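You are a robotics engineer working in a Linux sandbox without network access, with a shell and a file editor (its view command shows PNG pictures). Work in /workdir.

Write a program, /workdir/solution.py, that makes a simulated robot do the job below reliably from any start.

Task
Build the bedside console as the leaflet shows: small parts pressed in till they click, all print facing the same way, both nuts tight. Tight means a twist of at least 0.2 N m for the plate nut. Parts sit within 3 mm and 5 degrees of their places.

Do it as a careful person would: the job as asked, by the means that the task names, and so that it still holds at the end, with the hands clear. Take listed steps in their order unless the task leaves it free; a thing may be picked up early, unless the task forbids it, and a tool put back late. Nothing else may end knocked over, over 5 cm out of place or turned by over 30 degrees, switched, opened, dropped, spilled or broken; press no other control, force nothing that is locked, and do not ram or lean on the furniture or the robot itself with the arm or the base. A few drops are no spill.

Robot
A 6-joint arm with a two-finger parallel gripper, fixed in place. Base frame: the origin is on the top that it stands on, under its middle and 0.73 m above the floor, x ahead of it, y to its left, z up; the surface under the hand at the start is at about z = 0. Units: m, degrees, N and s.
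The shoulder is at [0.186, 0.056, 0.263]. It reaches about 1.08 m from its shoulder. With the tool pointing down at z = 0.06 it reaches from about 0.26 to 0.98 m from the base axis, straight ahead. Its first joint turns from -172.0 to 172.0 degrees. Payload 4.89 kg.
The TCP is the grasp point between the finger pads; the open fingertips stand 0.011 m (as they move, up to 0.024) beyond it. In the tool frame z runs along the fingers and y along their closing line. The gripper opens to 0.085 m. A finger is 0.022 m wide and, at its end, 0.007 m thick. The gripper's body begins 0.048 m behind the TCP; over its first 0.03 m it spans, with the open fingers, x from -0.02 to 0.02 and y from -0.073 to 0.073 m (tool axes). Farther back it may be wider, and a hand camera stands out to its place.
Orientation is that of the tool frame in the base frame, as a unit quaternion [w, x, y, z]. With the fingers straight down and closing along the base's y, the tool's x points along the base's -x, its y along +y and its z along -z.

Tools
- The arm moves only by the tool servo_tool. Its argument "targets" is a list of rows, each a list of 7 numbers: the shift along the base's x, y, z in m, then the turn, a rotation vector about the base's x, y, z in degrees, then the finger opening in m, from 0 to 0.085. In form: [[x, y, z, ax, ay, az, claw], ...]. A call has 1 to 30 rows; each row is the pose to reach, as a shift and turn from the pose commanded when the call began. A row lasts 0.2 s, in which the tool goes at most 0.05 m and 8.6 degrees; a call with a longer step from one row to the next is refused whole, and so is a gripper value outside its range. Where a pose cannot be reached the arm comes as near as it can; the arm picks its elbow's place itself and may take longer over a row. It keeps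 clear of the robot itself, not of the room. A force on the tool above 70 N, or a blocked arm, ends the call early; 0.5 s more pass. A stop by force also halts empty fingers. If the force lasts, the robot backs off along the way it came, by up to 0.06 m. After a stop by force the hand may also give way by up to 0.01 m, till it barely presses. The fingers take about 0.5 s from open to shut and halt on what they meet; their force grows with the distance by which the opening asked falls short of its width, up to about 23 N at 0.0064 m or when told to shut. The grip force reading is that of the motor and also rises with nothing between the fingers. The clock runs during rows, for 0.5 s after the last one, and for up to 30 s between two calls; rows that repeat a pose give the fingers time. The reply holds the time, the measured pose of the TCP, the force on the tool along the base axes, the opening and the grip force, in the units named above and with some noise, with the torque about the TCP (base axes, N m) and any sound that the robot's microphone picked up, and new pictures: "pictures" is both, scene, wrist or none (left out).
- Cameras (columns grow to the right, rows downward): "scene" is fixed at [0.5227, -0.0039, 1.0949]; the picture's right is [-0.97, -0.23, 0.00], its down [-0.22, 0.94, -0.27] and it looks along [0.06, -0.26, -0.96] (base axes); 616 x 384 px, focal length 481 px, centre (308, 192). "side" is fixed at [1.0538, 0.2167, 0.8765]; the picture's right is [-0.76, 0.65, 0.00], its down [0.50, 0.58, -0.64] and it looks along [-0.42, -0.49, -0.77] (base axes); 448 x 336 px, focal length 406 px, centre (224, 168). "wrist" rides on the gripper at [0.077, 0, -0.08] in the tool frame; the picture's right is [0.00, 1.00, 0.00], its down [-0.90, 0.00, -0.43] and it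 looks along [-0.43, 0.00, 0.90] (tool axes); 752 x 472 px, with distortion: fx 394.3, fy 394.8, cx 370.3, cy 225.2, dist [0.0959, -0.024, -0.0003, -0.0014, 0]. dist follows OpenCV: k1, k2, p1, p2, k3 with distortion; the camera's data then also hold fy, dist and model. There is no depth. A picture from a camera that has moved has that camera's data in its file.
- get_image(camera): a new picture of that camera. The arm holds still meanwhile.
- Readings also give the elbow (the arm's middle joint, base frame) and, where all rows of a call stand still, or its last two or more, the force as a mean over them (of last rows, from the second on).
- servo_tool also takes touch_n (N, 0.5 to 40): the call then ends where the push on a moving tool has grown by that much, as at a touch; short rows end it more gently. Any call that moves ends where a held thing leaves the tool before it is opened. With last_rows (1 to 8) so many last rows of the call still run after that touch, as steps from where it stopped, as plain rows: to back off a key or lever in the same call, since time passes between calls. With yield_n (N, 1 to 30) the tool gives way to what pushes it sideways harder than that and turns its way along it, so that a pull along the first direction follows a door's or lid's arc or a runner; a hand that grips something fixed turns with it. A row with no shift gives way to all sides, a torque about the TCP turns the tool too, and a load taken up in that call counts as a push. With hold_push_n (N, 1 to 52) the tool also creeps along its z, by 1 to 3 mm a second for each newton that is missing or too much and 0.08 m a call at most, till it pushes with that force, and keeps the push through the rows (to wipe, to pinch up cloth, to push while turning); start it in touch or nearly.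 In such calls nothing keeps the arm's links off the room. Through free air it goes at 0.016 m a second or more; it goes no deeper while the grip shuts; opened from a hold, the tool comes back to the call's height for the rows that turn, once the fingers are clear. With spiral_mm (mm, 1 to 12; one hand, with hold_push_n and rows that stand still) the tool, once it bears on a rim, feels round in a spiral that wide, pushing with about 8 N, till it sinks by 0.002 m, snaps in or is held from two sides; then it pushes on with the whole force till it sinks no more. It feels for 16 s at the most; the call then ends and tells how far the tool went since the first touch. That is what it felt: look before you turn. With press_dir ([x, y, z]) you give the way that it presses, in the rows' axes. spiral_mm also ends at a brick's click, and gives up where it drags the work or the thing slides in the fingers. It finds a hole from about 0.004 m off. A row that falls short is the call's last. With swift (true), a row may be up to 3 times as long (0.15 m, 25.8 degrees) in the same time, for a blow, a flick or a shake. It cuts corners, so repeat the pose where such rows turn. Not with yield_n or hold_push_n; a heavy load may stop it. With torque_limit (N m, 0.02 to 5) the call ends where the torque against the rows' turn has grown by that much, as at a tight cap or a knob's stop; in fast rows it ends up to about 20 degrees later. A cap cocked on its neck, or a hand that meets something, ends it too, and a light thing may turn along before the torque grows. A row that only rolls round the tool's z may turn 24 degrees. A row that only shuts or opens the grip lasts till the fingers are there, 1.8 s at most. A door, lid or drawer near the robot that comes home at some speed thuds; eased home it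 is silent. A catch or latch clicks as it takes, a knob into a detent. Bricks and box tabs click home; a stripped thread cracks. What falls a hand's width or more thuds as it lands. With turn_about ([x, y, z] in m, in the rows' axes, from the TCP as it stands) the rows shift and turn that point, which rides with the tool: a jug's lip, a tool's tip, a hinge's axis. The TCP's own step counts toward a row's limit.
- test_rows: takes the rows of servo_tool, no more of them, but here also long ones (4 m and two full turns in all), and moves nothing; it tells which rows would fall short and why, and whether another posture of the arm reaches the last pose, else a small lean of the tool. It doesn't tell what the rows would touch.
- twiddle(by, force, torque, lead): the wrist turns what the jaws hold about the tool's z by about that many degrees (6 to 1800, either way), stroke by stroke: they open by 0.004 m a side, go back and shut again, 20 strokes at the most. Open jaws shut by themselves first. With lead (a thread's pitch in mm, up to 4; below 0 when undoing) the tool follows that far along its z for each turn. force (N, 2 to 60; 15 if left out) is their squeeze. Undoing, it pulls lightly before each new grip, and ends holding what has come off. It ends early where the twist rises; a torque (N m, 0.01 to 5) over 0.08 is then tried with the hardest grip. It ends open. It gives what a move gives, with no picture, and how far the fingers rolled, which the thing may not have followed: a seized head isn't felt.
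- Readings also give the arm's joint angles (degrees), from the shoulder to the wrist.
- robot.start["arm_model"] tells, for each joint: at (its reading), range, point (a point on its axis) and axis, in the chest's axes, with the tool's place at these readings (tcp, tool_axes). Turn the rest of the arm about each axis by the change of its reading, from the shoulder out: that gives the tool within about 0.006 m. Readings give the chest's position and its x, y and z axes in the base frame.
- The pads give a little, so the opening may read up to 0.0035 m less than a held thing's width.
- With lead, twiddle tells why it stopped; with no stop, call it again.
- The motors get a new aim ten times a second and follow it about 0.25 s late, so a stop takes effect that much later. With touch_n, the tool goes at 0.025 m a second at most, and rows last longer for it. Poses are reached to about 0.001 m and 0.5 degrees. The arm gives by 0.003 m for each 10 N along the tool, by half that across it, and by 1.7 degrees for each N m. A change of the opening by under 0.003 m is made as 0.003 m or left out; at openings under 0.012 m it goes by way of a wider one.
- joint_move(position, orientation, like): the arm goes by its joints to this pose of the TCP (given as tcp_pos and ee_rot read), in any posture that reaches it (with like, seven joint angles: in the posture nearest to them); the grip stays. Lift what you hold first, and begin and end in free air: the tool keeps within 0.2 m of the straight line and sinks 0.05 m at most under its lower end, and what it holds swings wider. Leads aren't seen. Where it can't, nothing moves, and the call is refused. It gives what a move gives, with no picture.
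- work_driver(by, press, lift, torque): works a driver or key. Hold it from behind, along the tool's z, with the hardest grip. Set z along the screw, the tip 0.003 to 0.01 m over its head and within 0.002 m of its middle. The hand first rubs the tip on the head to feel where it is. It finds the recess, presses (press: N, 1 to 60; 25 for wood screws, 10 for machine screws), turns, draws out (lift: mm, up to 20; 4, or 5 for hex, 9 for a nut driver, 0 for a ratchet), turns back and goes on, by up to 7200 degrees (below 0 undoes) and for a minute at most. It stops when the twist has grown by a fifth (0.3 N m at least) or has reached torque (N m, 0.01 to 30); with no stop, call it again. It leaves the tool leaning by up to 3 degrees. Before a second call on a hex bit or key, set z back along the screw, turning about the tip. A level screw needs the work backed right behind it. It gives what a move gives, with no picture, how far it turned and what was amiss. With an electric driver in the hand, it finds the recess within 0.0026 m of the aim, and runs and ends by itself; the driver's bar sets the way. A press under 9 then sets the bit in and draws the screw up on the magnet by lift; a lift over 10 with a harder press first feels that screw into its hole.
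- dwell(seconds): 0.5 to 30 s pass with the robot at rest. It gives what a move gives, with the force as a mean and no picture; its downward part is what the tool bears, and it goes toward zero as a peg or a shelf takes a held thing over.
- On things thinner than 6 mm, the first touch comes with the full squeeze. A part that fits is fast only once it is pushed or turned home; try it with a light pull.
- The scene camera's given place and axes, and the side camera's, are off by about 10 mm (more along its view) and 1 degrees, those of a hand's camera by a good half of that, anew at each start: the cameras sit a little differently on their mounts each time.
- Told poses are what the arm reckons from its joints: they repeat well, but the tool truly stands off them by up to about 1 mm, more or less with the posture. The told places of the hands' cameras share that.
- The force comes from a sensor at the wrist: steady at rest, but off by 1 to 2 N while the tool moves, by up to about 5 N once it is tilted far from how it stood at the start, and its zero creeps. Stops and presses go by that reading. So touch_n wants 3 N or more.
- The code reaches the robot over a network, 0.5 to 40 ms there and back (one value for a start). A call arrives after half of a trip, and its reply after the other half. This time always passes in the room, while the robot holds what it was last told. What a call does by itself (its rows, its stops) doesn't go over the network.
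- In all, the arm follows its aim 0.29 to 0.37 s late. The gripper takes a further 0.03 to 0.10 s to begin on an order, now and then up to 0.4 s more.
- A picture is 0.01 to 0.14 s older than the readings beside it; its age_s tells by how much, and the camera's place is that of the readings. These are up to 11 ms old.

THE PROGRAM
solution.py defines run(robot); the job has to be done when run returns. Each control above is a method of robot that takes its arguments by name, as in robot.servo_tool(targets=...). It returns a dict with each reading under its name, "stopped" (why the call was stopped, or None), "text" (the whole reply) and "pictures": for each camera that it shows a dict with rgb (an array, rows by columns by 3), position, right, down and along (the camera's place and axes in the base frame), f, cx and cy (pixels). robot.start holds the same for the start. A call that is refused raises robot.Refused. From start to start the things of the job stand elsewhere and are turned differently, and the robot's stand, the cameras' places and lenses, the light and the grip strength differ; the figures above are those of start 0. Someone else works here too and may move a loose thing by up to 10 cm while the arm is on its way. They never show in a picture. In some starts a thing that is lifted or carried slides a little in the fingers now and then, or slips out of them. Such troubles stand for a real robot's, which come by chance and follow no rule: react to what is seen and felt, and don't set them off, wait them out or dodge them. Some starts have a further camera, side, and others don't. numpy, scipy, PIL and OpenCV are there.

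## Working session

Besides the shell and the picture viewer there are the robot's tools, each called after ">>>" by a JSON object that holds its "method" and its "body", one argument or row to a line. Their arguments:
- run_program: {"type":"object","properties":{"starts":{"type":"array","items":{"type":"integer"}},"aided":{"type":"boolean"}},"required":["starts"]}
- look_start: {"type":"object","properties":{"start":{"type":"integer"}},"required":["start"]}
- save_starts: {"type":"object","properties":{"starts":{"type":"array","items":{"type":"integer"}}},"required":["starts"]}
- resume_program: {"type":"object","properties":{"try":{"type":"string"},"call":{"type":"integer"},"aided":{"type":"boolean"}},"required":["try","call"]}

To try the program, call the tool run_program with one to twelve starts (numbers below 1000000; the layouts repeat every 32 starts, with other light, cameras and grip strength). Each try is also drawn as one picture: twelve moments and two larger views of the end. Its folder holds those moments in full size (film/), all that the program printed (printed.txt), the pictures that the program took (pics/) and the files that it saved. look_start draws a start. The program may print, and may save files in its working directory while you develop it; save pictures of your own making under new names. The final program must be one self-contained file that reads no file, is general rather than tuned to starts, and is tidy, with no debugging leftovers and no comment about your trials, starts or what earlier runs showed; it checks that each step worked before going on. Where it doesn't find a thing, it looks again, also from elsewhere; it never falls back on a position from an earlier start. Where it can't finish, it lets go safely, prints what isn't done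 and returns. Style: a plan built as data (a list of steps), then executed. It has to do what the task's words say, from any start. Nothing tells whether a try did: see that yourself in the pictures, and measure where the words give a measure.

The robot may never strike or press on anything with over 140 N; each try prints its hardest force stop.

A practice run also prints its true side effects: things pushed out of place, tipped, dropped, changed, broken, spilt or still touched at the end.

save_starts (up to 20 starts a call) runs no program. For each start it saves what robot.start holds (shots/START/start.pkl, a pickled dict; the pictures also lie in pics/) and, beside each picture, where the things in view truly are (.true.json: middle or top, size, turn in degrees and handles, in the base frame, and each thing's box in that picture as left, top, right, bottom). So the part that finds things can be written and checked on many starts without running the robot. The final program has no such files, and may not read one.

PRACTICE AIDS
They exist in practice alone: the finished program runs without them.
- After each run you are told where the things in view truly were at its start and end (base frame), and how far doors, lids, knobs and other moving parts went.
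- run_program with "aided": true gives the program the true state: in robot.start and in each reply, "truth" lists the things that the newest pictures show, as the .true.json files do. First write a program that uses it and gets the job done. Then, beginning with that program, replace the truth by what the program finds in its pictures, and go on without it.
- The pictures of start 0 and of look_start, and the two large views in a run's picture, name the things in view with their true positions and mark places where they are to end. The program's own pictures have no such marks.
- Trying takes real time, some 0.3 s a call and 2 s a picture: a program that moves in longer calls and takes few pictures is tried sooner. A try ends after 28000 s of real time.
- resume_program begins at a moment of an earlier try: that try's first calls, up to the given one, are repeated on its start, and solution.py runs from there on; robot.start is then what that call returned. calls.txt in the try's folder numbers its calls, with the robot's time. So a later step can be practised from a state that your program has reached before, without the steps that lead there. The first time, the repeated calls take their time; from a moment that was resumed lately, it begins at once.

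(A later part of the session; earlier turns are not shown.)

```bash
cd /workdir; cat src/e_find.py src/f_bench.py
```

```text
# ---------------------------------------------------------------- finding the leaflet

LEAFLET_SLOPE = twist([0, 0, 0, np.radians(64), 0, 0])


def spot_leaflet(shots, chassis):
    """Likeness and pose of the middle of the foot of the leaflet behind the chassis."""
    pattern = np.full((100, 380, 3), (190, 180, 160), np.uint8)
    pattern[13:84, 210:362] = (150, 115, 45)
    for x, y, width, depth in WINDOWS:
        cv2.fillConvexPoly(pattern, (oblong(width, depth, 0, x, y)[:, :2] / 2
                                     + (286, 48)).astype(np.int32), (130, 130, 130))
    cv2.fillConvexPoly(pattern, np.array([(63, 50), (82, 93), (191, 64), (178, 12)]), (125, 95, 40))
    pattern = tints(cv2.GaussianBlur(pattern, (0, 0), 2)[::4, ::4])
    best = (-1.0, None)
    for behind in np.arange(0.12, 0.36, 0.005):
        plane = chassis @ frame(y=behind) @ LEAFLET_SLOPE @ frame(y=0.048)
        views = [shot.plan(plane, (0.5, 0.048), 0.004) for shot in shots
                 if apply(inverse(plane), shot.eye)[2] > 0.1]
        if not views:
            continue
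        count = sum(covered.astype(np.float32) for _, covered in views)[..., None]
        total = sum(tints(image) * covered[..., None] for image, covered in views)
        mean = (total + 0.1 * total.sum((0, 1)) / max(count.sum(), 1)) / (count + 0.1)
        likeness = cv2.matchTemplate(mean.astype(np.float32), pattern, cv2.TM_CCOEFF_NORMED)[0]
        if likeness.max() > best[0]:
            best = likeness.max(), chassis @ frame(likeness.argmax() * 0.004 - 0.33, behind)
    return best


# ---------------------------------------------------------------- finding the parts

def colour_likeness(tint, expected):
    """Near 1 where tints are those of a colour, whether lit or in the shade."""
    off = tint - expected
    warm, green = (off[..., 0] - off[..., 1]) / 0.75, (off[..., 0] + off[..., 1]) / 0.4
    return np.exp(-0.5 * (warm ** 2 + green ** 2 + (off[..., 2] / 0.3) ** 2))


class TopView:
    """Many shots laid on one level plane: mean tints, and edges as doubled-angle vectors."""

    def __init__(self, shots, plane, half, pitch, cover):
        self.plane, self.pitch = plane, pitch
        total = weights = 0
        for shot in shots:
            image, covered = shot.plan(plane, half, pitch)
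            rows, columns = covered.shape
            v, u = np.mgrid[0:rows:8, 0:columns:8]
            points = self.place(u.ravel(), v.ravel(), covered.shape)
            weight = (~hidden(points, shot.eye, cover)) / (
                0.05 + np.linalg.norm(points - shot.eye, axis=1)) ** 4
            weight = cv2.resize(weight.reshape(u.shape).astype(np.float32), (columns, rows))
            weight *= cv2.erode(covered.astype(np.uint8), np.ones((3, 3), np.uint8))
            root = np.sqrt(image.astype(np.float32))
            gx, gy = (cv2.Sobel(root, -1, k, 1 - k, scale=0.25) for k in (1, 0))
            cos, sin = (gx * gx - gy * gy).sum(2), 2 * (gx * gy).sum(2)
            norm = np.hypot(cos, sin) + 0.5 ** 2
            total = total + np.dstack([tints(image), cos / norm, sin / norm]) * weight[..., None]
            weights = weights + weight
        mean = total / (weights[..., None] + 1e-3)
        self.tint, self.edge = mean[..., :3], (mean[..., 3].copy(), mean[..., 4].copy())

    def place(self, u, v, shape):
        return apply(self.plane, np.c_[u - shape[1] // 2, v - shape[0] // 2, 0 * u] * self.pitch)

    def candidates(self, outline, face, tint, turns, is_free):
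        """The likeliest poses of an outline (edge samples) round a face (points) of some tint."""
        colour = colour_likeness(self.tint, tint).astype(np.float32)
        reach = int(np.linalg.norm(outline[:, :2], axis=1).max() / self.pitch) + 3

        def summed(image, points, values):
            kernel = np.zeros((2 * reach + 1, 2 * reach + 1), np.float32)
            u, v = (points[:, :2] / self.pitch + reach).round().astype(int).T
            np.add.at(kernel, (v, u), values / len(points))
            return cv2.filter2D(image, -1, cv2.GaussianBlur(kernel, (0, 0), 0.6),
                                borderType=cv2.BORDER_CONSTANT)

        best, best_turn = np.zeros_like(colour), np.zeros_like(colour)
        for turn in turns:
            points = apply(frame(yaw=turn), outline[:, PLACE])
            angles = 2 * (np.arctan2(outline[:, 4], outline[:, 3]) + np.radians(turn))
            score = -(summed(self.edge[0], points, np.cos(angles))
                      + summed(self.edge[1], points, np.sin(angles)))
            score *= summed(colour, apply(frame(yaw=turn), face), 1.0)
            best_turn[score > best] = turn
            best = np.maximum(best, score)
        poses = []
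        while len(poses) < 5 and best.max() > 0.08:
            v, u = np.unravel_index(best.argmax(), best.shape)
            x, y, z = self.place(u, v, best.shape)[0]
            pose = frame(x, y, z, yaw_of(self.plane) + best_turn[v, u])
            if is_free(pose):
                poses.append(pose)
            cv2.circle(best, (int(u), int(v)), 6, 0, -1)
        return poses


def top_points(kind):
    """Points on a part's top face."""
    if kind is SURROUND:
        return np.array(rim(oblong(290.5, 126.5, kind.top), 8))[:, PLACE]
    if kind is PLATE:
        return np.array(rim(oblong(280, 120, kind.top), 8))[:, PLACE]
    u, v = np.mgrid[-0.25:0.26:0.1, -0.25:0.26:0.1]
    return np.c_[u.ravel() * kind.size[0], v.ravel() * kind.size[1], np.full(u.size, kind.top)] * MM


def best_views(shots, points, cover, count=4):
    """The shots that show these points best."""
    def merit(shot):
        seen = shot.shows(shot.project(points)) & ~hidden(points, shot.eye, cover)
        return seen.mean() ** 2 / np.linalg.norm(points.mean(0) - shot.eye)

    merits = [merit(shot) for shot in shots]
    return [shots[k] for k in np.argsort(merits)[::-1][:count] if merits[k] > 0.3 * max(merits)]


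def print_contrast(kind, pose, shots):
    """How much more print there is at a part's label than where it would be after a half turn,
    as the logarithm of the ratio."""
    x, y, width, depth, axis = kind.label
    energy = np.full(2, 1e-3)
    for shot in shots:
        views = [shot.plan(pose @ frame(yaw=turn) @ frame(x * MM, y * MM, kind.top * MM),
                           (width * MM / 2, depth * MM / 2), 0.5 * MM) for turn in (0, 180)]
        if all(covered.all() for _, covered in views):
            energy += [np.mean(np.diff(np.log(image.mean(2) + 12), axis=1 - axis) ** 2) * 100
                       for image, _ in views]
    return np.log(energy[0] / energy[1])


def examine(kind, guess, shots, white, cover):
    """Fits a part near a guess: how well it fits in shape and colour, and its pose."""
    face = top_points(kind)
    views = best_views(shots, apply(guess, face), cover)
    if not views:
        return 0.0, guess
    pose, shape = fit(kind.edges, guess, views, kind.boxes if kind.large else (), cover)
    seen = []
    for shot in views:
        pixels = shot.project(apply(pose, face))
        u, v = pixels[shot.shows(pixels)].round().astype(int).T
        seen += list(shot.rgb[v, u])
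    if not seen:
        return 0.0, guess
    tint = np.median(tints(np.array([seen]))[0], axis=0)
    merit = shape * np.sqrt(colour_likeness(tint, tints(np.array([[white * kind.colour]]))[0, 0]))
    if kind.label:
        merit *= 1 + 0.3 * min(0, np.tanh(print_contrast(kind, pose, views) - 0.5))
    return merit, pose


def overlaps(kind, pose, boxes):
    """Whether a part would stand on or in any of the boxes."""
    points = apply(pose, top_points(kind)) * [1, 1, 0] + 1.5 * MM * UP
    return clearance(np.c_[points, np.full(len(points), 2 * MM)], boxes) < 0


def sightings(kinds, shots, middle, half, white, cover, taken):
    """Where parts of these kinds may stand in an area: merit, kind and pose, the best first."""
    found, views = [], {}
    for kind in kinds:
        pitch = 3 * MM if kind.large else 1.5 * MM
        level = min((3, 16, 23, 34), key=lambda z: abs(z - kind.top)) * MM
        if (level, pitch) not in views:
            views[level, pitch] = TopView(shots, raised(middle, level), half, pitch, cover)
        outline = kind.edges[(np.abs(kind.edges[:, 2] - kind.top * MM) < 1.5 * MM)
                             & (np.abs(kind.edges[:, 5]) < 0.5)]
        step = np.degrees(4 * pitch / (np.hypot(*kind.size[:2]) * MM))
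        turns = np.arange(0, kind.symmetry if kind is PLATE else min(kind.symmetry, 180) or 1, step)
        tint = tints(np.array([[white * kind.colour]]))[0, 0]
        for pose in views[level, pitch].candidates(outline, top_points(kind), tint, turns,
                                                   lambda pose: not overlaps(kind, pose, taken)):
            for turn in (0, 180) if kind.symmetry == 360 else (0,):
                merit, fitted = examine(kind, raised(pose, -level) @ frame(yaw=turn), shots, white,
                                        cover + taken)
                found.append((merit, kind, fitted))
    return sorted(found, key=lambda sighting: -sighting[0])


# ---------------------------------------------------------------- knowing the bench

WORK_AREA = (0.56, 0.42)    # half sizes of the area round the chassis where the kit lies
BEYOND = [box(540, 1500, -600, 200, 0, 70), box(540, 1500, 200, 600, 0, 280),
          box(-1500, -540, -600, 600, 0, 200)]


@dataclass(eq=False)
class Part:
    kind: Kind
    pose: np.ndarray = None     # None while it is not known where the part is
    last_seen: np.ndarray = None
    mounted: bool = False

    def lose(self, near=None):
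        self.last_seen, self.pose = self.pose if near is None else near, None


class Bench:
    """What is known of the chassis, the leaflet and the parts, and how to look at them."""

    def __init__(self, arm, kinds):
        self.arm, self.parts = arm, [Part(kind) for kind in kinds]
        self.mount, self.white = np.eye(4), None
        self.chassis = self.leaflet = None

    def tall_things(self):
        """The stand, the leaflet and the wall behind it; till the leaflet is found, any place
        where it may be."""
        if self.chassis is None:
            return STAND_BOXES + [box(-2000, 2000, -2000, 2000, 0, 200)]
        foot, half = (self.chassis @ frame(y=0.2), 330) if self.leaflet is None else (self.leaflet, 214)
        return (STAND_BOXES + placed(foot @ LEAFLET_SLOPE, [box(-half, half, 0, 305, -90, 1)])
                + placed(foot, [box(-half, half, 80, 210, 0, 150), box(-2000, 2000, 205, 400, 0, 1500)]))

    def low_things(self, without=None):
        boxes = placed(self.chassis, CHASSIS_BOXES)
        for part in self.parts:
            if part.pose is not None and part is not without:
                boxes += placed(part.pose, part.kind.boxes)
        return boxes

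    def obstacles(self, without=None):
        if self.chassis is None:
            return self.tall_things()
        return self.tall_things() + placed(self.chassis, BEYOND) + self.low_things(without)

    def travel(self, goal, load=None, held=None, speed=1.0, beyond=()):
        """Goes to a pose if there is a free way and the poses beyond it can be reached too."""
        balls = hand_balls(round(self.arm.width, 3))
        way = route(self.arm.aim, goal, balls if load is None else np.vstack([balls, load]),
                    self.obstacles(held), speed)
        if way is None or not self.arm.can_reach(way + list(beyond)):
            return False
        self.arm.follow(way)
        return True

    def shot(self):
        return Shot(self.arm.picture(), self.mount, self.arm.pose, self.arm.width)

    def look_at(self, point, height, turn=0.0, lean=0.0):
        """A shot of a point from this height, the camera facing `turn` off the way outward from
        the arm's base as nearly as there is room for; None if there is none."""
        outward = bearing(frame(*point))[0] - 12
        obstacles, cover = self.obstacles(), self.tall_things()
        options = itertools.product((0, 25, -25, 50, -50, 90, -90, 130, -130, 165, -165),
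                                    (0, 12, -12, 24, 36, 48), (1.0, 1.3))
        for aside, tip, farther in sorted(options, key=lambda o: abs(o[0]) / 4 + abs(o[1]) + 60 * o[2]):
            tool = tool_pose(point, outward + turn + aside, lean + tip) @ frame(z=-height * farther)
            eye = apply(tool, [0.077, 0, -0.08])
            if (room_for(tool, hand_balls(0.085), obstacles) > 0.025
                    and (self.chassis is None or not hidden(np.array([point]), eye, cover)[0])
                    and self.travel(tool)):
                return self.shot()
        return None

    def find_chassis(self):
        """Finds the chassis in the fixed cameras' pictures, or else with the hand camera."""
        def anywhere(shot):
            return spot_chassis(shot, frame(0.45), 0.65, range(0, 360, 5), 0.005)

        def from_the_hand():
            for direction, radius in itertools.product((0, -35, 35, -70, 70), (0.55, 0.8)):
                self.chassis = None
                shot = self.look_at(from_polar(direction, radius, 0, 0, 0)[:3, 3], 0.36)
                if shot:
                    yield anywhere(shot)

        fixed = [anywhere(Shot(picture)) for name, picture in self.arm.robot.start["pictures"].items()
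                 if name != "wrist"]
        for likeness, guess in itertools.chain(sorted(fixed, key=lambda s: -s[0]), from_the_hand()):
            if likeness > 0.5:
                self.chassis = guess
                shot = self.look_at(guess[:3, 3], 0.3)
                if shot:
                    likeness, self.chassis = spot_chassis(shot, guess, 0.06, range(-10, 11, 2), 0.003)
                    if likeness > 0.55:
                        return shot
        raise Trouble("the chassis was not found")

    def calibrate(self, shots):
        """Measures the chassis and the camera's mount; adds the shots that it takes."""
        views = ((0, 0.17, -110, 0), (-0.05, 0.13, 0, 0), (0.05, 0.13, 80, 0), (0, 0.17, 160, 0),
                 (0, 0.2, 20, 25))
        for aside in (0, 30):
            for x, height, turn, lean in views:
                shot = self.look_at(apply(self.chassis, [x, 0, 0]), height, turn + aside, lean)
                shots += [shot] if shot else []
            rough = [spot_chassis(shot, self.chassis, 0.04, range(-4, 5, 2), 0.002)[1] for shot in shots]
            chassis, mount, quality = calibrate(shots, rough)
            if quality > 0.6 and len(shots) > 3:
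                self.chassis, self.mount = chassis, mount
                for shot in shots:
                    shot.remount(mount)
                return
        raise Trouble("the chassis could not be measured")

    def cover_area(self, shots, views):
        """Adds shots till every spot of the work area that can be seen is in so many of them."""
        x, y = np.mgrid[-0.48:0.49:0.06, -0.33:0.34:0.06]
        spots = apply(self.chassis, np.c_[x.ravel(), y.ravel(), np.full(x.size, 0.02)])
        cover = self.tall_things()
        spots = spots[[clearance(np.array([[*spot, 0.005], [*(spot + 0.06 * UP), 0]]), cover) > 0
                       for spot in spots]]

        def shown(shot):
            return (shot.shows(shot.project(spots)) & ~hidden(spots, shot.eye, cover)
                    & (np.linalg.norm(spots - shot.eye, axis=1) < 0.5))

        lacking = views - sum(shown(shot).astype(int) for shot in shots) + np.zeros(len(spots))
        apart = np.linalg.norm(spots[:, None] - spots[None], axis=2)
        while (lacking > 0).any():
            gain = (apart < 0.16) @ (lacking > 0) - 12 * np.linalg.norm(spots - self.arm.pose[:3, 3], axis=1)
            target = np.where(lacking > 0, gain, -np.inf).argmax()
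            shot = self.look_at(spots[target], 0.25, 35 * (len(shots) % 3 - 1))
            if shot:
                shots.append(shot)
                lacking -= shown(shot) & (apart[target] > 0.01)
            lacking[target] -= 1 if shot else views

    def lost(self):
        return [part for part in self.parts if part.pose is None]

    def identify(self, shots, middle, half):
        """Gives places in an area to the lost parts that the shots show there."""
        for large in (True, False):
            kinds = dict.fromkeys(part.kind for part in self.lost() if part.kind.large == large)
            for merit, kind, pose in sightings(kinds, shots, middle, np.add(half, 0.15 * large),
                                               self.white, self.tall_things(), self.low_things()):
                wanting = [part for part in self.lost() if part.kind is kind]
                if wanting and merit > 0.5 and not overlaps(kind, pose, self.low_things()):
                    wanting[0].pose = pose

    def survey(self, shots):
        """Seeks the lost parts all over the work area."""
        for views in (2, 4):
            self.cover_area(shots, views)
            if self.white is None:
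                self.white = np.median([np.median(shot.rgb[shot.free > 0], axis=0) for shot in shots], axis=0)
            if self.leaflet is None:
                likeness, foot = spot_leaflet(shots, self.chassis)
                self.leaflet = foot if likeness > 0.55 else None
            self.identify(shots, self.chassis, WORK_AREA)
            if not self.lost():
                return

    def explore(self):
        shots = [self.find_chassis()]
        self.calibrate(shots)
        self.survey(shots)

    def search(self):
        """Seeks each lost part round the place where it last was, and then everywhere."""
        self.arm.set_fingers(0.085)
        shots = []
        for part in self.lost():
            for turns in ((0, 80, -80), (150, 40, -40)):
                if part.pose is None and part.last_seen is not None:
                    middle = frame(*part.last_seen[:2, 3], self.chassis[2, 3])
                    shots += filter(None, (self.look_at(middle[:3, 3], 0.24, turn) for turn in turns))
                    if shots:
                        self.identify(shots, middle, (0.18, 0.18))
        if self.lost():
            self.survey(shots)

    def review(self, target, shot):
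        """Checks a part and its loose neighbours against a close shot; those that are not
        there any more count as lost."""
        for part in self.parts:
            if part.pose is None or (part is not target and (
                    part.mounted or distance(part.pose, target.pose if target.pose is not None
                                             else target.last_seen) > 0.15)):
                continue
            cover = self.tall_things() + self.low_things(part)
            face = apply(part.pose, top_points(part.kind))
            in_view = (shot.shows(shot.project(face)) & ~hidden(face, shot.eye, cover)).mean()
            if part is target or in_view == 1:
                merit, pose = examine(part.kind, part.pose, [shot], self.white, cover)
                if merit < (0.5 if part is target else 0.3):
                    part.lose()
                elif part is target:
                    part.pose = pose
```

```bash
cd /workdir; cat src/g_work.py; cat tmp/x_dev.py; cat mkres.py; cat dev.py
```

```text
# ---------------------------------------------------------------- grips

STEEPEST = 70       # the most that the tool leans, in degrees


@dataclass
class Grip:
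    """A way to hold a part: the tool's pose in the part's axes, and the width held."""
    pose: np.ndarray
    width: float
    cost: float = 0.0

    def load(self, kind):
        """Balls round the held part, in the tool's axes."""
        return balls_in(placed(inverse(self.pose), kind.boxes))

    def slant(self, pose):
        """How far the tool leans when the part has this pose."""
        return 180 - tilt_of(pose @ self.pose)


def pinch(kind, x, y, turn, width, lean=0.0, cost=0.0):
    """A grip from above at a place on a part, given in mm, with the tool turned and leaning."""
    slant = np.radians(abs(lean))
    tips = 5 + 11 * np.sin(slant) if lean else kind.grip
    hold = max(tips, 0.65 * min(kind.size[2], 26))
    back = finger_length(width * MM) - (hold - tips) / np.cos(slant) * MM
    tool = tool_pose(np.array([x, y, hold]) * MM, turn, lean) @ frame(z=-back)
    return Grip(tool, width * MM, cost)


def straight_grips(kind):
    """The grips with which a part can be mounted."""
    width, depth, _ = kind.size
    if kind is SURROUND:
        return [pinch(kind, x, y, turn, 9.5, cost=abs(x) / 20)
                for x in (0, -6, 6) for y in (-63.3, 63.3) for turn in (0, 180)]
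    if kind is PLATE:
        return [pinch(kind, 0, 2, turn, 8) for turn in (0, 180)]
    if not kind.symmetry:
        return [pinch(kind, 0, 0, turn, width) for turn in range(0, 360, 20)]
    return [pinch(kind, 0, 0, turn, width if turn % 180 else depth, cost=0.3 * bool(turn % 180))
            for turn in (0, 90, 180, 270)]


def edge_grips(kind):
    """The grips with which a large part can be moved out of an awkward place."""
    if kind is SURROUND:
        places = ([(x, y, 0, 9.5) for x in (0, -60, 60, -110, 110) for y in (-63.3, 63.3)]
                  + [(x, 0, 90, 9.5) for x in (-145.3, 145.3)])
    else:
        places = [(x, 2, 0, 8) for x in (0, -18, 18, -34, 34)]
    return [pinch(kind, x, y, turn + half, across, lean, abs(x) / 100)
            for x, y, turn, across in places for half in (0, 180)
            for lean in (0, 15, -15, 30, -30, 45, -45)]


def body_grips(kind, pose):
    """The grips on a small part, whichever way it lies."""
    width, depth, _ = kind.size
    turns = np.arange(0, 360, 90)
    if not kind.symmetry:
        level = np.degrees(np.arctan2(pose[2, 1], pose[2, 0]))
        turns = level + np.arange(0, 360, 30 if abs(pose[2, 2]) > 0.9 else 180)
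    grips = []
    for turn, lean in itertools.product(turns, range(-180, 180, 15)):
        across, along = (width, depth) if turn % 180 else (depth, width)
        extent = np.abs(pitched(lean)[0, [0, 2]]) @ (kind.top, along) / 2
        for cost, tips in ((0, 5), (0.4, 0), (1.2, min(-3, 9 - extent))):
            back = finger_length(across * MM) - tips * MM
            grips.append(Grip(tool_pose(kind.centre, turn, lean) @ frame(z=-back), across * MM, cost))
    return [grip for grip in grips if grip.slant(pose) < STEEPEST]


# ---------------------------------------------------------------- taking and putting down

class Hand:
    """Takes parts, carries them and puts them down."""

    def __init__(self, arm, bench):
        self.arm, self.bench = arm, bench
        self.held = self.grip = None

    def room_at(self, part, pose, grip, spare):
        """The least gap to other things while the hand comes to a part at a pose, open by
        `spare` more than its width, and shuts on it."""
        obstacles, tool = self.bench.obstacles(part), pose @ grip.pose
        opened, shut = (hand_balls(round(grip.width + more, 3)) for more in (spare, 0))
        room = room_for(tool, opened, obstacles)
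        if room > 0:
            room = min(room, room_for(tool, shut, obstacles),
                       *(room_for(tool @ frame(z=-back), opened, obstacles) for back in (0.02, 0.045, 0.08)))
        return room

    def ways_to_take(self, part, pose, grips):
        """The grips that have room at a pose, each with its cost and its opening."""
        ways = []
        for grip in grips:
            for spare in (0.016, 0.01, 0.006):
                room = self.room_at(part, pose, grip, spare)
                if room > 0.002 or room < -0.01:
                    break
            if room > 0.0005:
                cost = (grip.cost + grip.slant(pose) / 40 + 60 * (0.016 - spare)
                        + 200 * max(0, 0.006 - room))
                ways.append((cost, grip, grip.width + spare))
        return sorted(ways, key=lambda way: way[0])

    def ways_to_mount(self, part, pose, seat):
        """Grip, opening and final pose for each way from a pose to the seat, the best first."""
        kind, ways = part.kind, []
        if tilt_of(pose) > 3:
            return []
        for cost, grip, opening in self.ways_to_take(part, pose, straight_grips(kind)):
            tool = pose @ grip.pose
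            if kind.large and route(tool, lifted(tool, 0.14), grip.load(kind),
                                    self.bench.obstacles(part)) is None:
                continue
            for turn in range(0, 360, kind.symmetry or 45):
                final = seat @ frame(yaw=turn)
                room = self.room_at(part, raised(final, 0.008 * (kind is NUT)), grip, 0.004)
                if room > (-0.002 if kind is SURROUND else 0):
                    rolls = posture(tool)[1], posture(final @ grip.pose)[1]
                    ways.append((cost + 200 * max(0, 0.005 - room) + abs(rolls[1] - rolls[0]) / 600
                                 + max(0, max(map(abs, rolls)) - 155) / 20, grip, opening, final))
        return [way[1:] for way in sorted(ways, key=lambda way: way[0])]

    def grasp(self, part, grip, opening):
        """Looks at a part from close by and grips it; False if there is no way there."""
        arm, planned = self.arm, part.pose
        tool = planned @ grip.pose
        if not self.bench.travel(tool @ frame(z=-0.08), beyond=[tool]):
            return False
        arm.set_fingers(max(opening, 0.06))
        self.bench.review(part, self.bench.shot())
        if part.pose is None or distance(part.pose, planned) > 0.004:
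            raise Trouble("it is not where it was")
        tool, arm.opening = part.pose @ grip.pose, opening
        above = tool @ frame(z=-(max(part.kind.size[2], 30) + 4) * MM)
        arm.follow(line(arm.aim, above, 0.015) + [above])
        arm.settle(above, 0.8 * MM, 0.8)
        if arm.feel(tool, 6):
            part.lose()
            raise Trouble("the fingers met something on their way down")
        arm.settle(tool, 0.8 * MM, 0.8)
        arm.set_fingers(0)
        if not -0.0036 < arm.width - grip.width < 0.002:
            arm.set_fingers(opening)
            part.lose()
            raise Trouble("the fingers did not close on it as they should")
        self.held, self.grip = part, Grip(grip.pose, arm.width)
        return True

    def held_pose(self):
        return self.arm.pose @ inverse(self.grip.pose)

    def carry(self, pose):
        """Carries the held part to a pose."""
        kind = self.held.kind
        if not self.bench.travel(pose @ self.grip.pose, self.grip.load(kind), self.held,
                                 0.5 if kind.large else 0.85):
            raise Trouble("there is no way to carry it")

    def release(self, pose, spare=0.005):
        """Lets go of the held part, which stays at a pose, and draws the hand back."""
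        self.held.pose, self.held = pose, None
        self.arm.set_fingers(self.grip.width + spare)
        self.arm.send(line(self.arm.aim, self.arm.aim @ frame(z=-0.03), 0.007))
        self.arm.go(raised(self.arm.aim, 0.04))

    def set_down(self, pose):
        """Carries the held part to a pose on the table and leaves it there."""
        self.carry(raised(pose, 0.022))
        self.arm.feel(raised(pose, -0.003) @ self.grip.pose, 4)
        self.release(pose, 0.01)

    def free_places(self, part, rest, near):
        """Poses in which a part lies at ease on the table, the nearest to a pose first."""
        x, y = np.mgrid[-0.36:0.37:0.03, -0.3:0.13:0.03]
        spots = apply(self.bench.chassis, np.c_[x.ravel(), y.ravel(), 0 * x.ravel()])
        obstacles, body = self.bench.obstacles(part), balls_in(part.kind.boxes)
        turns = sorted(range(-180, 180, 30), key=abs)
        for spot in sorted(spots, key=lambda spot: np.linalg.norm(spot - near[:3, 3])):
            if 0.36 < bearing(frame(*spot))[1] < 0.82 and clearance(np.array([[*spot, 0.03]]), obstacles) > 0:
                for turn in turns:
                    place = frame(*spot, yaw_of(near) + turn) @ rest
                    if clearance(np.c_[apply(place, body[:, :3]), body[:, 3]], obstacles) > 0.028:
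                        yield place

    def place_for(self, part, grip, rest, seat):
        """A free place where the hand can leave a part lying so, and from which it can be
        mounted if it is upright; None if there is none."""
        for place in itertools.islice(self.free_places(part, rest, part.pose), 150):
            if self.room_at(part, place, grip, 0.01) > 0.002 and (
                    tilt_of(rest) or self.ways_to_mount(part, place, seat)):
                return place
        return None

    def move_aside(self, part, seat, rests=None):
        """Puts a part on a free place of the table, upright if the hand can turn it so far."""
        kind = part.kind
        grips = straight_grips(kind) if kind.large else body_grips(kind, part.pose)
        ways = self.ways_to_take(part, part.pose, grips)
        for rest in rests or itertools.islice(kind.rests(), 1 if kind.large else 5):
            able = [way for way in ways if way[1].slant(rest) < STEEPEST]
            for _, grip, opening in sorted(able, key=lambda way: way[0] + way[1].slant(rest) / 40)[:10]:
                place = self.place_for(part, grip, rest, seat)
                if place is not None and self.grasp(part, grip, opening):
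                    self.set_down(place)
                    return True
        return False

    def slide(self, part, seat):
        """Slides a large part over the table to a place from which it can be mounted."""
        obstacles, body = self.bench.obstacles(part), balls_in(part.kind.boxes)
        ways = self.ways_to_take(part, part.pose, edge_grips(part.kind))[:12]

        def is_free(pose):
            return (clearance(np.c_[apply(pose, body[:, :3]), body[:, 3]], obstacles) > 0.005
                    and (np.abs(apply(inverse(self.bench.chassis), pose[:3, 3])[:2]) < (0.38, 0.28)).all())

        for length, direction, turn in itertools.product(np.arange(0.03, 0.25, 0.03), range(0, 360, 20),
                                                         (0, 15, -15)):
            place = frame(*apply(frame(yaw=direction), [length, 0, 0])) @ part.pose @ frame(yaw=turn)
            if not (is_free(place) and self.ways_to_mount(part, place, seat)):
                continue
            for _, grip, opening in ways:
                balls = np.vstack([hand_balls(round(opening, 3)), grip.load(part.kind)])
                if (all(room_for(raised(pose, 0.004) @ grip.pose, balls, obstacles) > 0
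                        for pose in line(part.pose, place, 0.01, 2)) and self.grasp(part, grip, opening)):
                    self.arm.follow([pose @ grip.pose for pose in line(part.pose, place, 0.01, 2)])
                    self.release(place, 0.01)
                    return True
        return False

    def take(self, part, seat):
        """Takes a part so that it can go on its seat; gives the pose in which it is to end."""
        for _ in range(4):
            for grip, opening, final in self.ways_to_mount(part, part.pose, seat)[:8]:
                if self.grasp(part, grip, opening):
                    return final
            on_table = part.pose[2, 3] < 0.005 and tilt_of(part.pose) < 3
            if not (part.kind.large and on_table and self.slide(part, seat) or self.move_aside(part, seat)):
                break
        raise Trouble("no grip reaches it")
import pickle, time, base64
OUT=[]; CHECK={}
SKIP=('chest','elbow','joint','truth','tcp_pos','ee_rot','torque','contact_force','grasp_force','clock','grip_width','mean force')
def six(T): return np.r_[T[:3,3]*1e3,turn_between(np.eye(4),T)].round(1).tolist()
class Spy:
    def __init__(s,robot,n=0): s.r=robot; s.start=robot.start; s.Refused=robot.Refused; s.n=n; s.truth=robot.start.get('truth',[]); s.tag=''
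    def __getattr__(s,name):
        def call(**kw):
            r=getattr(s.r,name)(**kw); s.n+=1
            extra=' | '.join(l for l in r['text'].split('\n') if not l.startswith(SKIP))
            opts={k:v for k,v in kw.items() if k not in('targets','pictures')}
            if name=='test_rows':
                if r.get('would fall short'): print('   #%d short:'%s.n,r['would fall short'][:110])
            elif extra or (opts and 'touch_n' not in opts): print('   #%d'%s.n,name[:5],opts,'t',r.get('clock'),'z',r.get('tcp_pos',[0]*3)[2],'F',r.get('contact_force'),'w',r.get('grip_width'),extra.replace('the commanded pose','c.p.').replace('the tool went since the first touch','went')[:230])
            if r.get('pictures'):
                s.truth=r.get('truth',[]); q=dict(r); q['n']=s.n; q['tag']=s.tag
                q['pictures']={k:dict(p,rgb=cv2.imencode('.png',np.asarray(p['rgb'],np.uint8))[1]) for k,p in r['pictures'].items()}; OUT.append(q)
            return r
        return call
def true_off(spy,kind,pose):
    T=[t for t in spy.truth if t['name']==kind.name]
    if not T or pose is None: return None
    c=apply(pose,[0,0,kind.size[2]*MM/2]); t=min(T,key=lambda t:np.linalg.norm(c-t['centre'])); sy=kind.symmetry or 1
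    return ((c-t['centre'])*1e3).round(1).tolist(),round(float((yaw_of(pose)-t['yaw']+sy/2)%sy-sy/2),1),t.get('tilt')
def state(bench): return dict(chassis=bench.chassis,mount=bench.mount,leaflet=bench.leaflet,white=bench.white,parts=[(p.kind.name,None if p.pose is None else p.pose.copy(),p.mounted) for p in bench.parts])
def checkpoint(spy,bench): CHECK[spy.n]=state(bench)
def restore(bench,S):
    bench.chassis,bench.mount,bench.leaflet,bench.white=S['chassis'],S['mount'],S['leaflet'],S['white']
    for p,(_,pose,m) in zip(bench.parts,S['parts']): p.pose,p.mounted=pose,m
def save(bench,name='out.pkl'):
    pickle.dump(dict(out=OUT,check=CHECK,**state(bench)),open(name,'wb'))
"""mkres.py RUN CALL -> tmp/x_state.py ; no args: fresh start"""
import sys,pickle,base64
if len(sys.argv)<3: open('/workdir/tmp/x_state.py','w').write('RESUME=None\n'); sys.exit()
D=pickle.load(open(f'/workdir/runs/{sys.argv[1]}/out.pkl','rb')); n=int(sys.argv[2])
S=D.get('check',{}).get(n) or {k:D[k] for k in ('chassis','mount','leaflet','white','parts')}
print('checkpoint' if n in D.get('check',{}) else 'final state', sorted(D.get('check',{})))
open('/workdir/tmp/x_state.py','w').write('RESUME=(%d,pickle.loads(base64.b64decode(%r)))\n'%(n,base64.b64encode(pickle.dumps(S))))
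import sys; sys.path.insert(0,"/workdir")
import glob,pickle,json,time
for f in sorted(glob.glob('/workdir/src/[a-y]_*.py')): exec(compile(open(f).read(),f,'exec'))
from montage import montage
np.set_printoptions(suppress=True,linewidth=170,precision=3)
def gam(i): return (255*(i[:,:,::-1]/255.)**0.6).astype(np.uint8)
def pose_from(r):
    w,x,y,z=unit(np.array(r['ee_rot'],float)); T=np.eye(4)
    from scipy.spatial.transform import Rotation
    T[:3,:3]=Rotation.from_quat([x,y,z,w]).as_matrix(); T[:3,3]=r['tcp_pos']; return T
def mkshot(r,mount=np.eye(4)): return Shot(r['pictures']['wrist'],mount,pose_from(r),r['grip_width'])
def six(T): return np.r_[T[:3,3]*1e3,turn_between(np.eye(4),T)].round(2)
def overlay(shot,edges,pose,own=(),others=(),scale=3,half=80,reach=2):
    tc=inverse(shot.pose)@pose; m=shot.match(edges,tc,reach,list(own)+placed(inverse(pose),others))
    c=shot.project(apply(pose,edges[:,:3].mean(0))).astype(int); rgb=gam(shot.rgb); rgb[shot.free==0,0]//=2
    im=cv2.copyMakeBorder(rgb,half,half,half,half,0); c=np.clip(c,0,[751,471]); im=cv2.resize(im[c[1]:c[1]+2*half,c[0]:c[0]+2*half],None,fx=scale,fy=scale,interpolation=cv2.INTER_CUBIC)
    for u,d,s in zip(shot.pixels(apply(tc,m.points)),m.misses(tc),m.strength):
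        cv2.circle(im,tuple(np.round((u-c+half+0.5)*scale-0.5).astype(int).tolist()),1,(0,255,0) if abs(d)<0.7 and s>0.4 else (0,0,255),-1)
    return im
KINDS={k.name:k for k in (FUSE,BATTERY,RELAY,CLOCK,CHARGER,DIMMER,WHITE,BLUE,RED,GREEN,CAP,NUT,SURROUND,PLATE)}
def truth_of(k):
    seen={}
    for f in glob.glob(f'/workdir/shots/{k%32}/pics/*.true.json'):
        for t in json.load(open(f))['things']: seen[(t['name'],tuple(t['centre']))]=t
    return list(seen.values())
def load(k,run='008'):
    import os
    ch,o=pickle.load(open(f'/workdir/runs/{run}_start{k}/out.pkl','rb')); f=f'/workdir/tmp/cal_{run}_{k}.pkl'
    if not os.path.exists(f):
        shots=[mkshot(r) for r in o[:6]]
        sg=[spot_chassis(s,ch,0.04,range(-4,5,2),0.002) for s in shots]
        c,m,sup=calibrate(shots,[p for _,p in sg]); print(k,np.round([s for s,_ in sg],2),six(c)[:3],round(yaw_of(c),2),six(m),round(sup,2)); pickle.dump((c,m),open(f,'wb'))
    c,m=pickle.load(open(f,'rb'))
    return c,m,[mkshot(r,m) for r in o]
def loadrun(d):
    D=pickle.load(open(f'/workdir/runs/{d}/out.pkl','rb'))
    for r in D['out']:
        for p in r['pictures'].values(): p['rgb']=cv2.imdecode(p['rgb'],1)
    return D
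```

```bash
cd /workdir; cat tmp/x_try2.py; echo ------; cat tmp/t12.py; echo -----; cat tmp/t21.py; echo ----; cat tmp/t18.py; echo ----; cat tmp/x_nut.py; echo ---; diff tmp/src_v1/g_work.py src/g_work.py | head -150
```

```text
def sock(n): return (*SOCKETS[n][:2],DECK)
ORDER=[('press_in',FUSE,sock('fuse')),('press_in',BATTERY,sock('block battery')),('press_in',RELAY,sock('left relay')),('press_in',RELAY,sock('right relay'))]+[('press_in',k,sock(k.name)) for k in (CLOCK,CHARGER,WHITE,BLUE,RED,GREEN,DIMMER)]+[('lay_on',SURROUND,(0,0,DECK)),('lay_on',PLATE,(0,0,42)),('press_in',CAP,(54,-33,53)),('screw_on',NUT,(-STUD_X,0,45)),('screw_on',NUT,(STUD_X,0,45))]
def run(robot):
    spy=Spy(robot,RESUME[0] if RESUME else 0); arm=Arm(spy); bench=Bench(arm,[k for _,k,_ in ORDER]); w=Worker(arm,bench); t=time.time()
    try:
        if RESUME: restore(bench,RESUME[1])
        else: bench.explore(); print('explored',arm.reply['clock'],len(OUT),round(time.time()-t),'lost',[p.kind.name for p in bench.lost()])
        for part,(act,kind,at) in zip(bench.parts,ORDER):
            if part.mounted: continue
            seat=bench.chassis@frame(*np.array(at)*MM); checkpoint(spy,bench); print('==',kind.name,spy.n)
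            for attempt in range(3):
                try:
                    if bench.lost(): bench.search()
                    spy.tag=kind.name+' look'; final=w.take(part,seat); print(kind.name,'#',spy.n,'taken',true_off(spy,kind,part.pose),six(w.grip.pose),w.grip.width)
                    spy.tag=kind.name+' held'; n=len(OUT); arm.picture(); OUT[n]['grip']=w.grip.pose; n=len(OUT); getattr(w,act)(final); OUT[n]['grip']=w.grip.pose
                    spy.tag=kind.name+' after'; arm.picture(); print('   after',true_off(spy,kind,final))
                    break
                except Trouble as e:
                    print('TROUBLE',kind.name,e)
                    if 'left the tool' in str(e):
                        w.held=None; here=arm.pose@inverse(w.grip.pose); arm.set_fingers(0.085); spy.tag=kind.name+' dropped'; arm.picture()
                        for turn in (0,80,-80,160): bench.look_at(here[:3,3]*[1,1,0],0.17,turn)
                        T=min([x for x in spy.truth if x['name']==kind.name],key=lambda x:np.linalg.norm(here[:3,3]-x['centre'])); print('DROP from',six(inverse(bench.chassis)@here)[:3],'to',(apply(inverse(bench.chassis),T['centre'])*1e3).round(),T['tilt'])
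                        if T['tilt']<3 and T['foot_top_z'][0]<0.002: part.lose(here); continue
                        part.pose=frame(5,5); break
                    if 'click' in str(e): break
                    if w.held: return
    finally:
        save(bench); print('calls',spy.n,arm.reply['clock'],round(time.time()-t))
------
exec(open('/workdir/dev.py').read())
for k in map(int,sys.argv[1:]):
    ch,m,shots=load(k); t0=time.time()
    l,leaf=spot_leaflet(shots,ch); print(k,'leaflet',round(l,2),six(inverse(ch)@leaf)[:2],round(time.time()-t0,1))
    white=np.median([np.median(s.rgb[s.free>0][::7],axis=0) for s in shots[6:]],axis=0)
    cover=STAND_BOXES+placed(leaf@LEAFLET_SLOPE,[box(-210,210,0,300,-100,0)])
    F=sightings(KINDS.values(),shots,ch@frame(0,0.03),(0.56,0.42),white,cover); print('time',round(time.time()-t0,1))
    T=truth_of(k); out=[]
    for n,K in KINDS.items():
        good={};bad=[];flip=[]
        for mer,kk,p in F:
            if kk is not K: continue
            hit=[t for t in T if t['name']==n and np.linalg.norm(p[:2,3]-t['centre'][:2])<0.004]
            if hit:
                e=yaw_of(p)-hit[0]['yaw']; sy=K.symmetry or 1; e=(e+sy/2)%sy-sy/2
                if abs(e)<4: good.setdefault(id(hit[0]),mer)
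                else: flip.append(mer)
            else:
                near=min(T,key=lambda t:np.linalg.norm(p[:2,3]-t['centre'][:2])); d=np.linalg.norm(p[:2,3]-near['centre'][:2])
                bad.append('%.2f %s'%(mer,near['name'][:5]+'%d'%(d*1e3) if d<0.03 else six(inverse(ch)@p)[:2].round()))
        print('  %-16s'%n,np.round(list(good.values()),2),'flip',np.round(flip[:1],2),'bad',bad[:2])
-----
exec(open('/workdir/dev.py').read())
from collections import defaultdict
import os
# true upright poses with their best views -> cache ; colour statistics per piece colour
def cases():
    for d in ('011_start1','011_start3','011_start4','009_start0'):
        D=loadrun(d); rs=D['out'][:22]; yield d,D['chassis'],[mkshot(r,D['mount']) for r in rs],truth_of(int(d.split('start')[1]))
    for k in (2,6,8,11,15):
        c,m,shots=load(k); yield k,c,shots,truth_of(k)
if __name__=='__main__':
    C=defaultdict(list); SUP=defaultdict(list)
    for d,ch,shots,T in cases():
        white=np.median([np.median(s.rgb[s.free>0],axis=0) for s in shots],axis=0)
        for t in T:
            K=KINDS.get(t['name'])
            if not K: continue
            g=frame(*t['centre'][:2],ch[2,3],t['yaw']); views=best_views(shots,apply(g,K.hull),[])
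            if not views: continue
            p,sup=fit(K.edges,g,views,K.boxes); SUP[K.name].append(sup)
            if sup<0.45: continue
            for s in views:
                P=apply(p,K.skin[:,PLACE]); N=K.skin[:,NORMAL]@p[:3,:3].T; px=s.project(P); ok=s.shows(px)&((unit(s.eye-P)*N).sum(1)>0.3)
                u,v=px[ok].round().astype(int).T
                for row,c in zip(K.skin[ok],s.rgb[v,u]): C[K.name,tuple(row[COLOUR]),row[5]>0.5].append(tints(np.array([[c]]))[0,0]-tints(np.array([[white*row[COLOUR]]]))[0,0])
    for k in sorted(C):
        a=np.array(C[k]); print('%-16s'%k[0],np.array(k[1]),'top ' if k[2] else 'side',len(a),np.median(a,0).round(2),((np.percentile(a,84,axis=0)-np.percentile(a,16,axis=0))/2).round(2))
    for k in SUP: print(k,np.percentile(SUP[k],[0,15,50]).round(2),len(KINDS[k].edges),len(KINDS[k].skin))
----
exec(open('/workdir/dev.py').read())
# offline planner check over layouts
class FakeArm: pass
CH=pickle.load(open('tmp/chposes.pkl','rb'))
def sock(n): return (*SOCKETS[n][:2],DECK)
ORDER=[(FUSE,sock('fuse')),(BATTERY,sock('block battery')),(RELAY,sock('left relay')),(RELAY,sock('right relay'))]+[(k,sock(k.name)) for k in (CLOCK,CHARGER,WHITE,BLUE,RED,GREEN,DIMMER)]+[(SURROUND,(0,0,DECK)),(PLATE,(0,0,42)),(CAP,(54,-33,51)),(NUT,(-STUD_X,0,45)),(NUT,(STUD_X,0,45))]
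print(type(CH), CH[0] if not isinstance(CH,dict) else CH[0])
----
KS=[FUSE,BATTERY,RELAY,RELAY,CLOCK,CHARGER,WHITE,BLUE,RED,GREEN,DIMMER,SURROUND,PLATE,CAP,NUT,NUT]
def run(robot):
    spy=Spy(robot,RESUME[0]); arm=Arm(spy); bench=Bench(arm,KS); w=Worker(arm,bench); restore(bench,RESUME[1])
    def nuts(tag=''):
        tq=arm.reply['torque'][2]; F=arm.reply['contact_force']; arm.picture(); t=min([t for t in spy.truth if t['name']=='plate nut'],key=lambda t:np.linalg.norm(arm.pose[:3,3]-t['centre']))
        print('  ',tag,'Tz',tq,F,'nut',t['centre'],t['yaw'],'tcp',six(inverse(bench.chassis)@arm.pose)[:3],round(heading(arm.pose),1),'j6',arm.reply['joint angles'][-1],arm.reply['grasp_force'])
    def roll(deg,step,**k):
        n=int(abs(deg)/step); a=arm.aim
        poses=[a@frame(yaw=np.sign(deg)*step*(i+1)) for i in range(n)]
        st=arm.send(poses,**k)
        arm.aim=frame(*a[:3,3],heading(arm.aim))@pitched(180)
    try:
        for x,tips in ((STUD_X,0.026),(-STUD_X,0.0335)):
            seat=bench.chassis@frame(x*MM,0,0.045)
            tool=tool_pose(apply(seat,[0,0,tips]),0); r=posture(tool)[1]; tool=tool@frame(yaw=-160-r)
            arm.set_fingers(0.037); bench.travel(raised(tool,0.04)); arm.go(tool); arm.settle(tool); nuts('start'); print(posture(tool)[1])
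            for k in range(2):
                arm.set_fingers(0); roll(300,20,torque_limit=0.08); nuts('run')
                if arm.reply['stopped'] or k: break
                arm.set_fingers(0.037); back=posture(arm.aim)[1]+160; roll(-back,back/15)
            arm.set_fingers(0.037); back=posture(arm.aim)[1]+160; roll(-back,back/15); arm.set_fingers(0); nuts('regrip')
            for k in range(8): roll(8,4); nuts('step')
            roll(60,4,torque_limit=0.25); nuts('slow')
            arm.set_fingers(0.037); arm.set_fingers(0)
            roll(60,10,torque_limit=0.3); nuts('medium')
            arm.set_fingers(0.037); arm.set_fingers(0)
            roll(72,24,torque_limit=0.3); nuts('fast')
            arm.set_fingers(0.037); arm.go(raised(arm.aim,0.05))
    finally: save(bench)
---
```

View /workdir/start0/pics/000_scene.png

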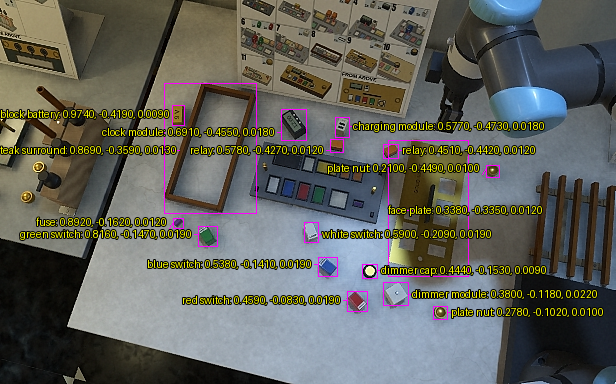

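```bash
cd /workdir; ls runs/011_start1 | head; grep -l "def press_in" -r . --include=*.py; cat runs/011_start1/printed.txt | cut -c1-260 | sed -n 1,200p | tail -75
```

```text
calls.txt
film
film.png
out.pkl
pics
printed.txt
solution.py
./runs/011_start3/solution.py
./runs/011_start1/solution.py
./runs/009_start0/solution.py
./runs/012_start1/solution.py
./runs/011_start4/solution.py
./runs/010_start0/solution.py
./runs/013_start1/solution.py
chest position: [-0.0, -0.0001, 0.263]
chest axes: [[1.0, 0.0, 0.0], [0.0, 1.0, 0.0], [0.0, 0.0, 1.0]]
fingers rolled: 1010.0
strokes: 7
depth left 0.0056544339266436094
   #460 twidd {'by': 1800, 'force': 15, 'torque': 0.3, 'lead': 1.5} t 886.9 z 0.0787 F [0.5, 1.0, -0.1] w 0.041 fingers rolled: 900.0 | strokes: 6
clock: 886.9
tcp_pos: [0.7268, -0.3295, 0.0787]
ee_rot: [0.004, 0.999, -0.043, -0.001]
contact_force: [0.5, 1.0, -0.1]
mean force: [0.68, 1.13, -0.21]
torque: [-0.14, 0.07, 0.03]
grip_width: 0.041
grasp_force: 0.1
joint angles: [-36.5, 47.5, 0.0, 78.3, 126.0, 90.5, 148.4]
elbow: [0.316, -0.1809, 0.55]
chest position: [-0.0, -0.0001, 0.263]
chest axes: [[1.0, 0.0, 0.0], [0.0, 1.0, 0.0], [0.0, 0.0, 1.0]]
fingers rolled: 900.0
strokes: 6
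depth left 0.0018542354194072685
   after ([0.0, -0.7, -2.3], 0.0, 0)
== plate nut 465
plate nut # 473 taken ([-0.3, -0.4, -1.3], -0.3, 0) [0.0, -0.0, 33.1, 155.9, -90.0, -0.0] 0.0265
   #483 servo {'hold_push_n': 8, 'spiral_mm': 3} t 925.9 z 0.0837 F [-0.2, 1.3, -0.2] w 0.0261 went: [-0.0003, 0.0002, -0.0007] | stopped in row 1: it sank and bears again, or is held from two sides; c.p. is now the measured one
clock: 925.9
tcp_pos: [0.4728, -0.33, 0.0837]
ee_rot: [0.005, 0.123, 0.992, -0.002]
contact_force: [-0.2, 1.3, -0.2]
mean force: [0.31, 1.8, 6.0]
torque: [-0.27, -0.01, 0.04]
grip_width: 0.0261
grasp_force: 27.3
joint angles: [-53.4, 25.7, 0.0, 119.4, 145.7, 89.8, -39.3]
elbow: [0.175, -0.1439, 0.6461]
joints allow a turn about the tool's z of: [210.0, -130.0]
the tool went since the first touch: [-0.0003, 0.0002, -0.0007]
chest position: [-0.0, -0.0001, 0.263]
chest axes: [[1.0, 0.0, 0.0], [0.0, 1.0, 0.0], [0.0, 0.0, 1.0]]
stopped in row 1: it sank and bears again, or is held from two sides; the commanded pose is now the measured one
depth left 0.008554832415017248 [ 0.1  1.4 -1.3] [-0.2, 0.0, 0.01]
   #485 twidd {'by': 1800, 'force': 15, 'torque': 0.3, 'lead': 1.5} t 991.9 z 0.0801 F [0.4, 0.9, 0.1] w 0.0398 fingers rolled: 1090.0 | strokes: 7
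clock: 991.9
tcp_pos: [0.4722, -0.3296, 0.0801]
ee_rot: [0.007, 0.978, -0.207, -0.001]
contact_force: [0.4, 0.9, 0.1]
mean force: [0.3, 0.94, 0.22]
torque: [-0.14, 0.06, 0.03]
grip_width: 0.0398
grasp_force: 0.1
joint angles: [-53.0, 26.2, 0.0, 119.4, 146.0, 90.7, 150.9]
elbow: [0.1779, -0.1448, 0.6451]
chest position: [-0.0, -0.0001, 0.263]
chest axes: [[1.0, 0.0, 0.0], [0.0, 1.0, 0.0], [0.0, 0.0, 1.0]]
fingers rolled: 1090.0
strokes: 7
depth left 0.0032564219132406383
   #487 twidd {'by': 1800, 'force': 15, 'torque': 0.3, 'lead': 1.5} t 1055.3 z 0.0762 F [0.6, 0.8, 0.5] w 0.0398 fingers rolled: 900.0 | strokes: 6
clock: 1055.3
tcp_pos: [0.4719, -0.3287, 0.0762]
ee_rot: [0.0, 0.979, -0.203, 0.002]
contact_force: [0.6, 0.8, 0.5]
mean force: [0.57, 0.76, 0.47]
torque: [-0.12, 0.07, 0.03]
grip_width: 0.0398
grasp_force: 0.0
joint angles: [-53.4, 26.6, 0.0, 119.5, 146.2, 89.9, 150.1]
elbow: [0.1787, -0.148, 0.6429]
chest position: [-0.0, -0.0001, 0.263]
chest axes: [[1.0, 0.0, 0.0], [0.0, 1.0, 0.0], [0.0, 0.0, 1.0]]
fingers rolled: 900.0
strokes: 6
depth left -0.0006466252386391549
   after ([1.0, -1.8, -2.3], 0.0, 0)
calls 492 1061.0 975
```

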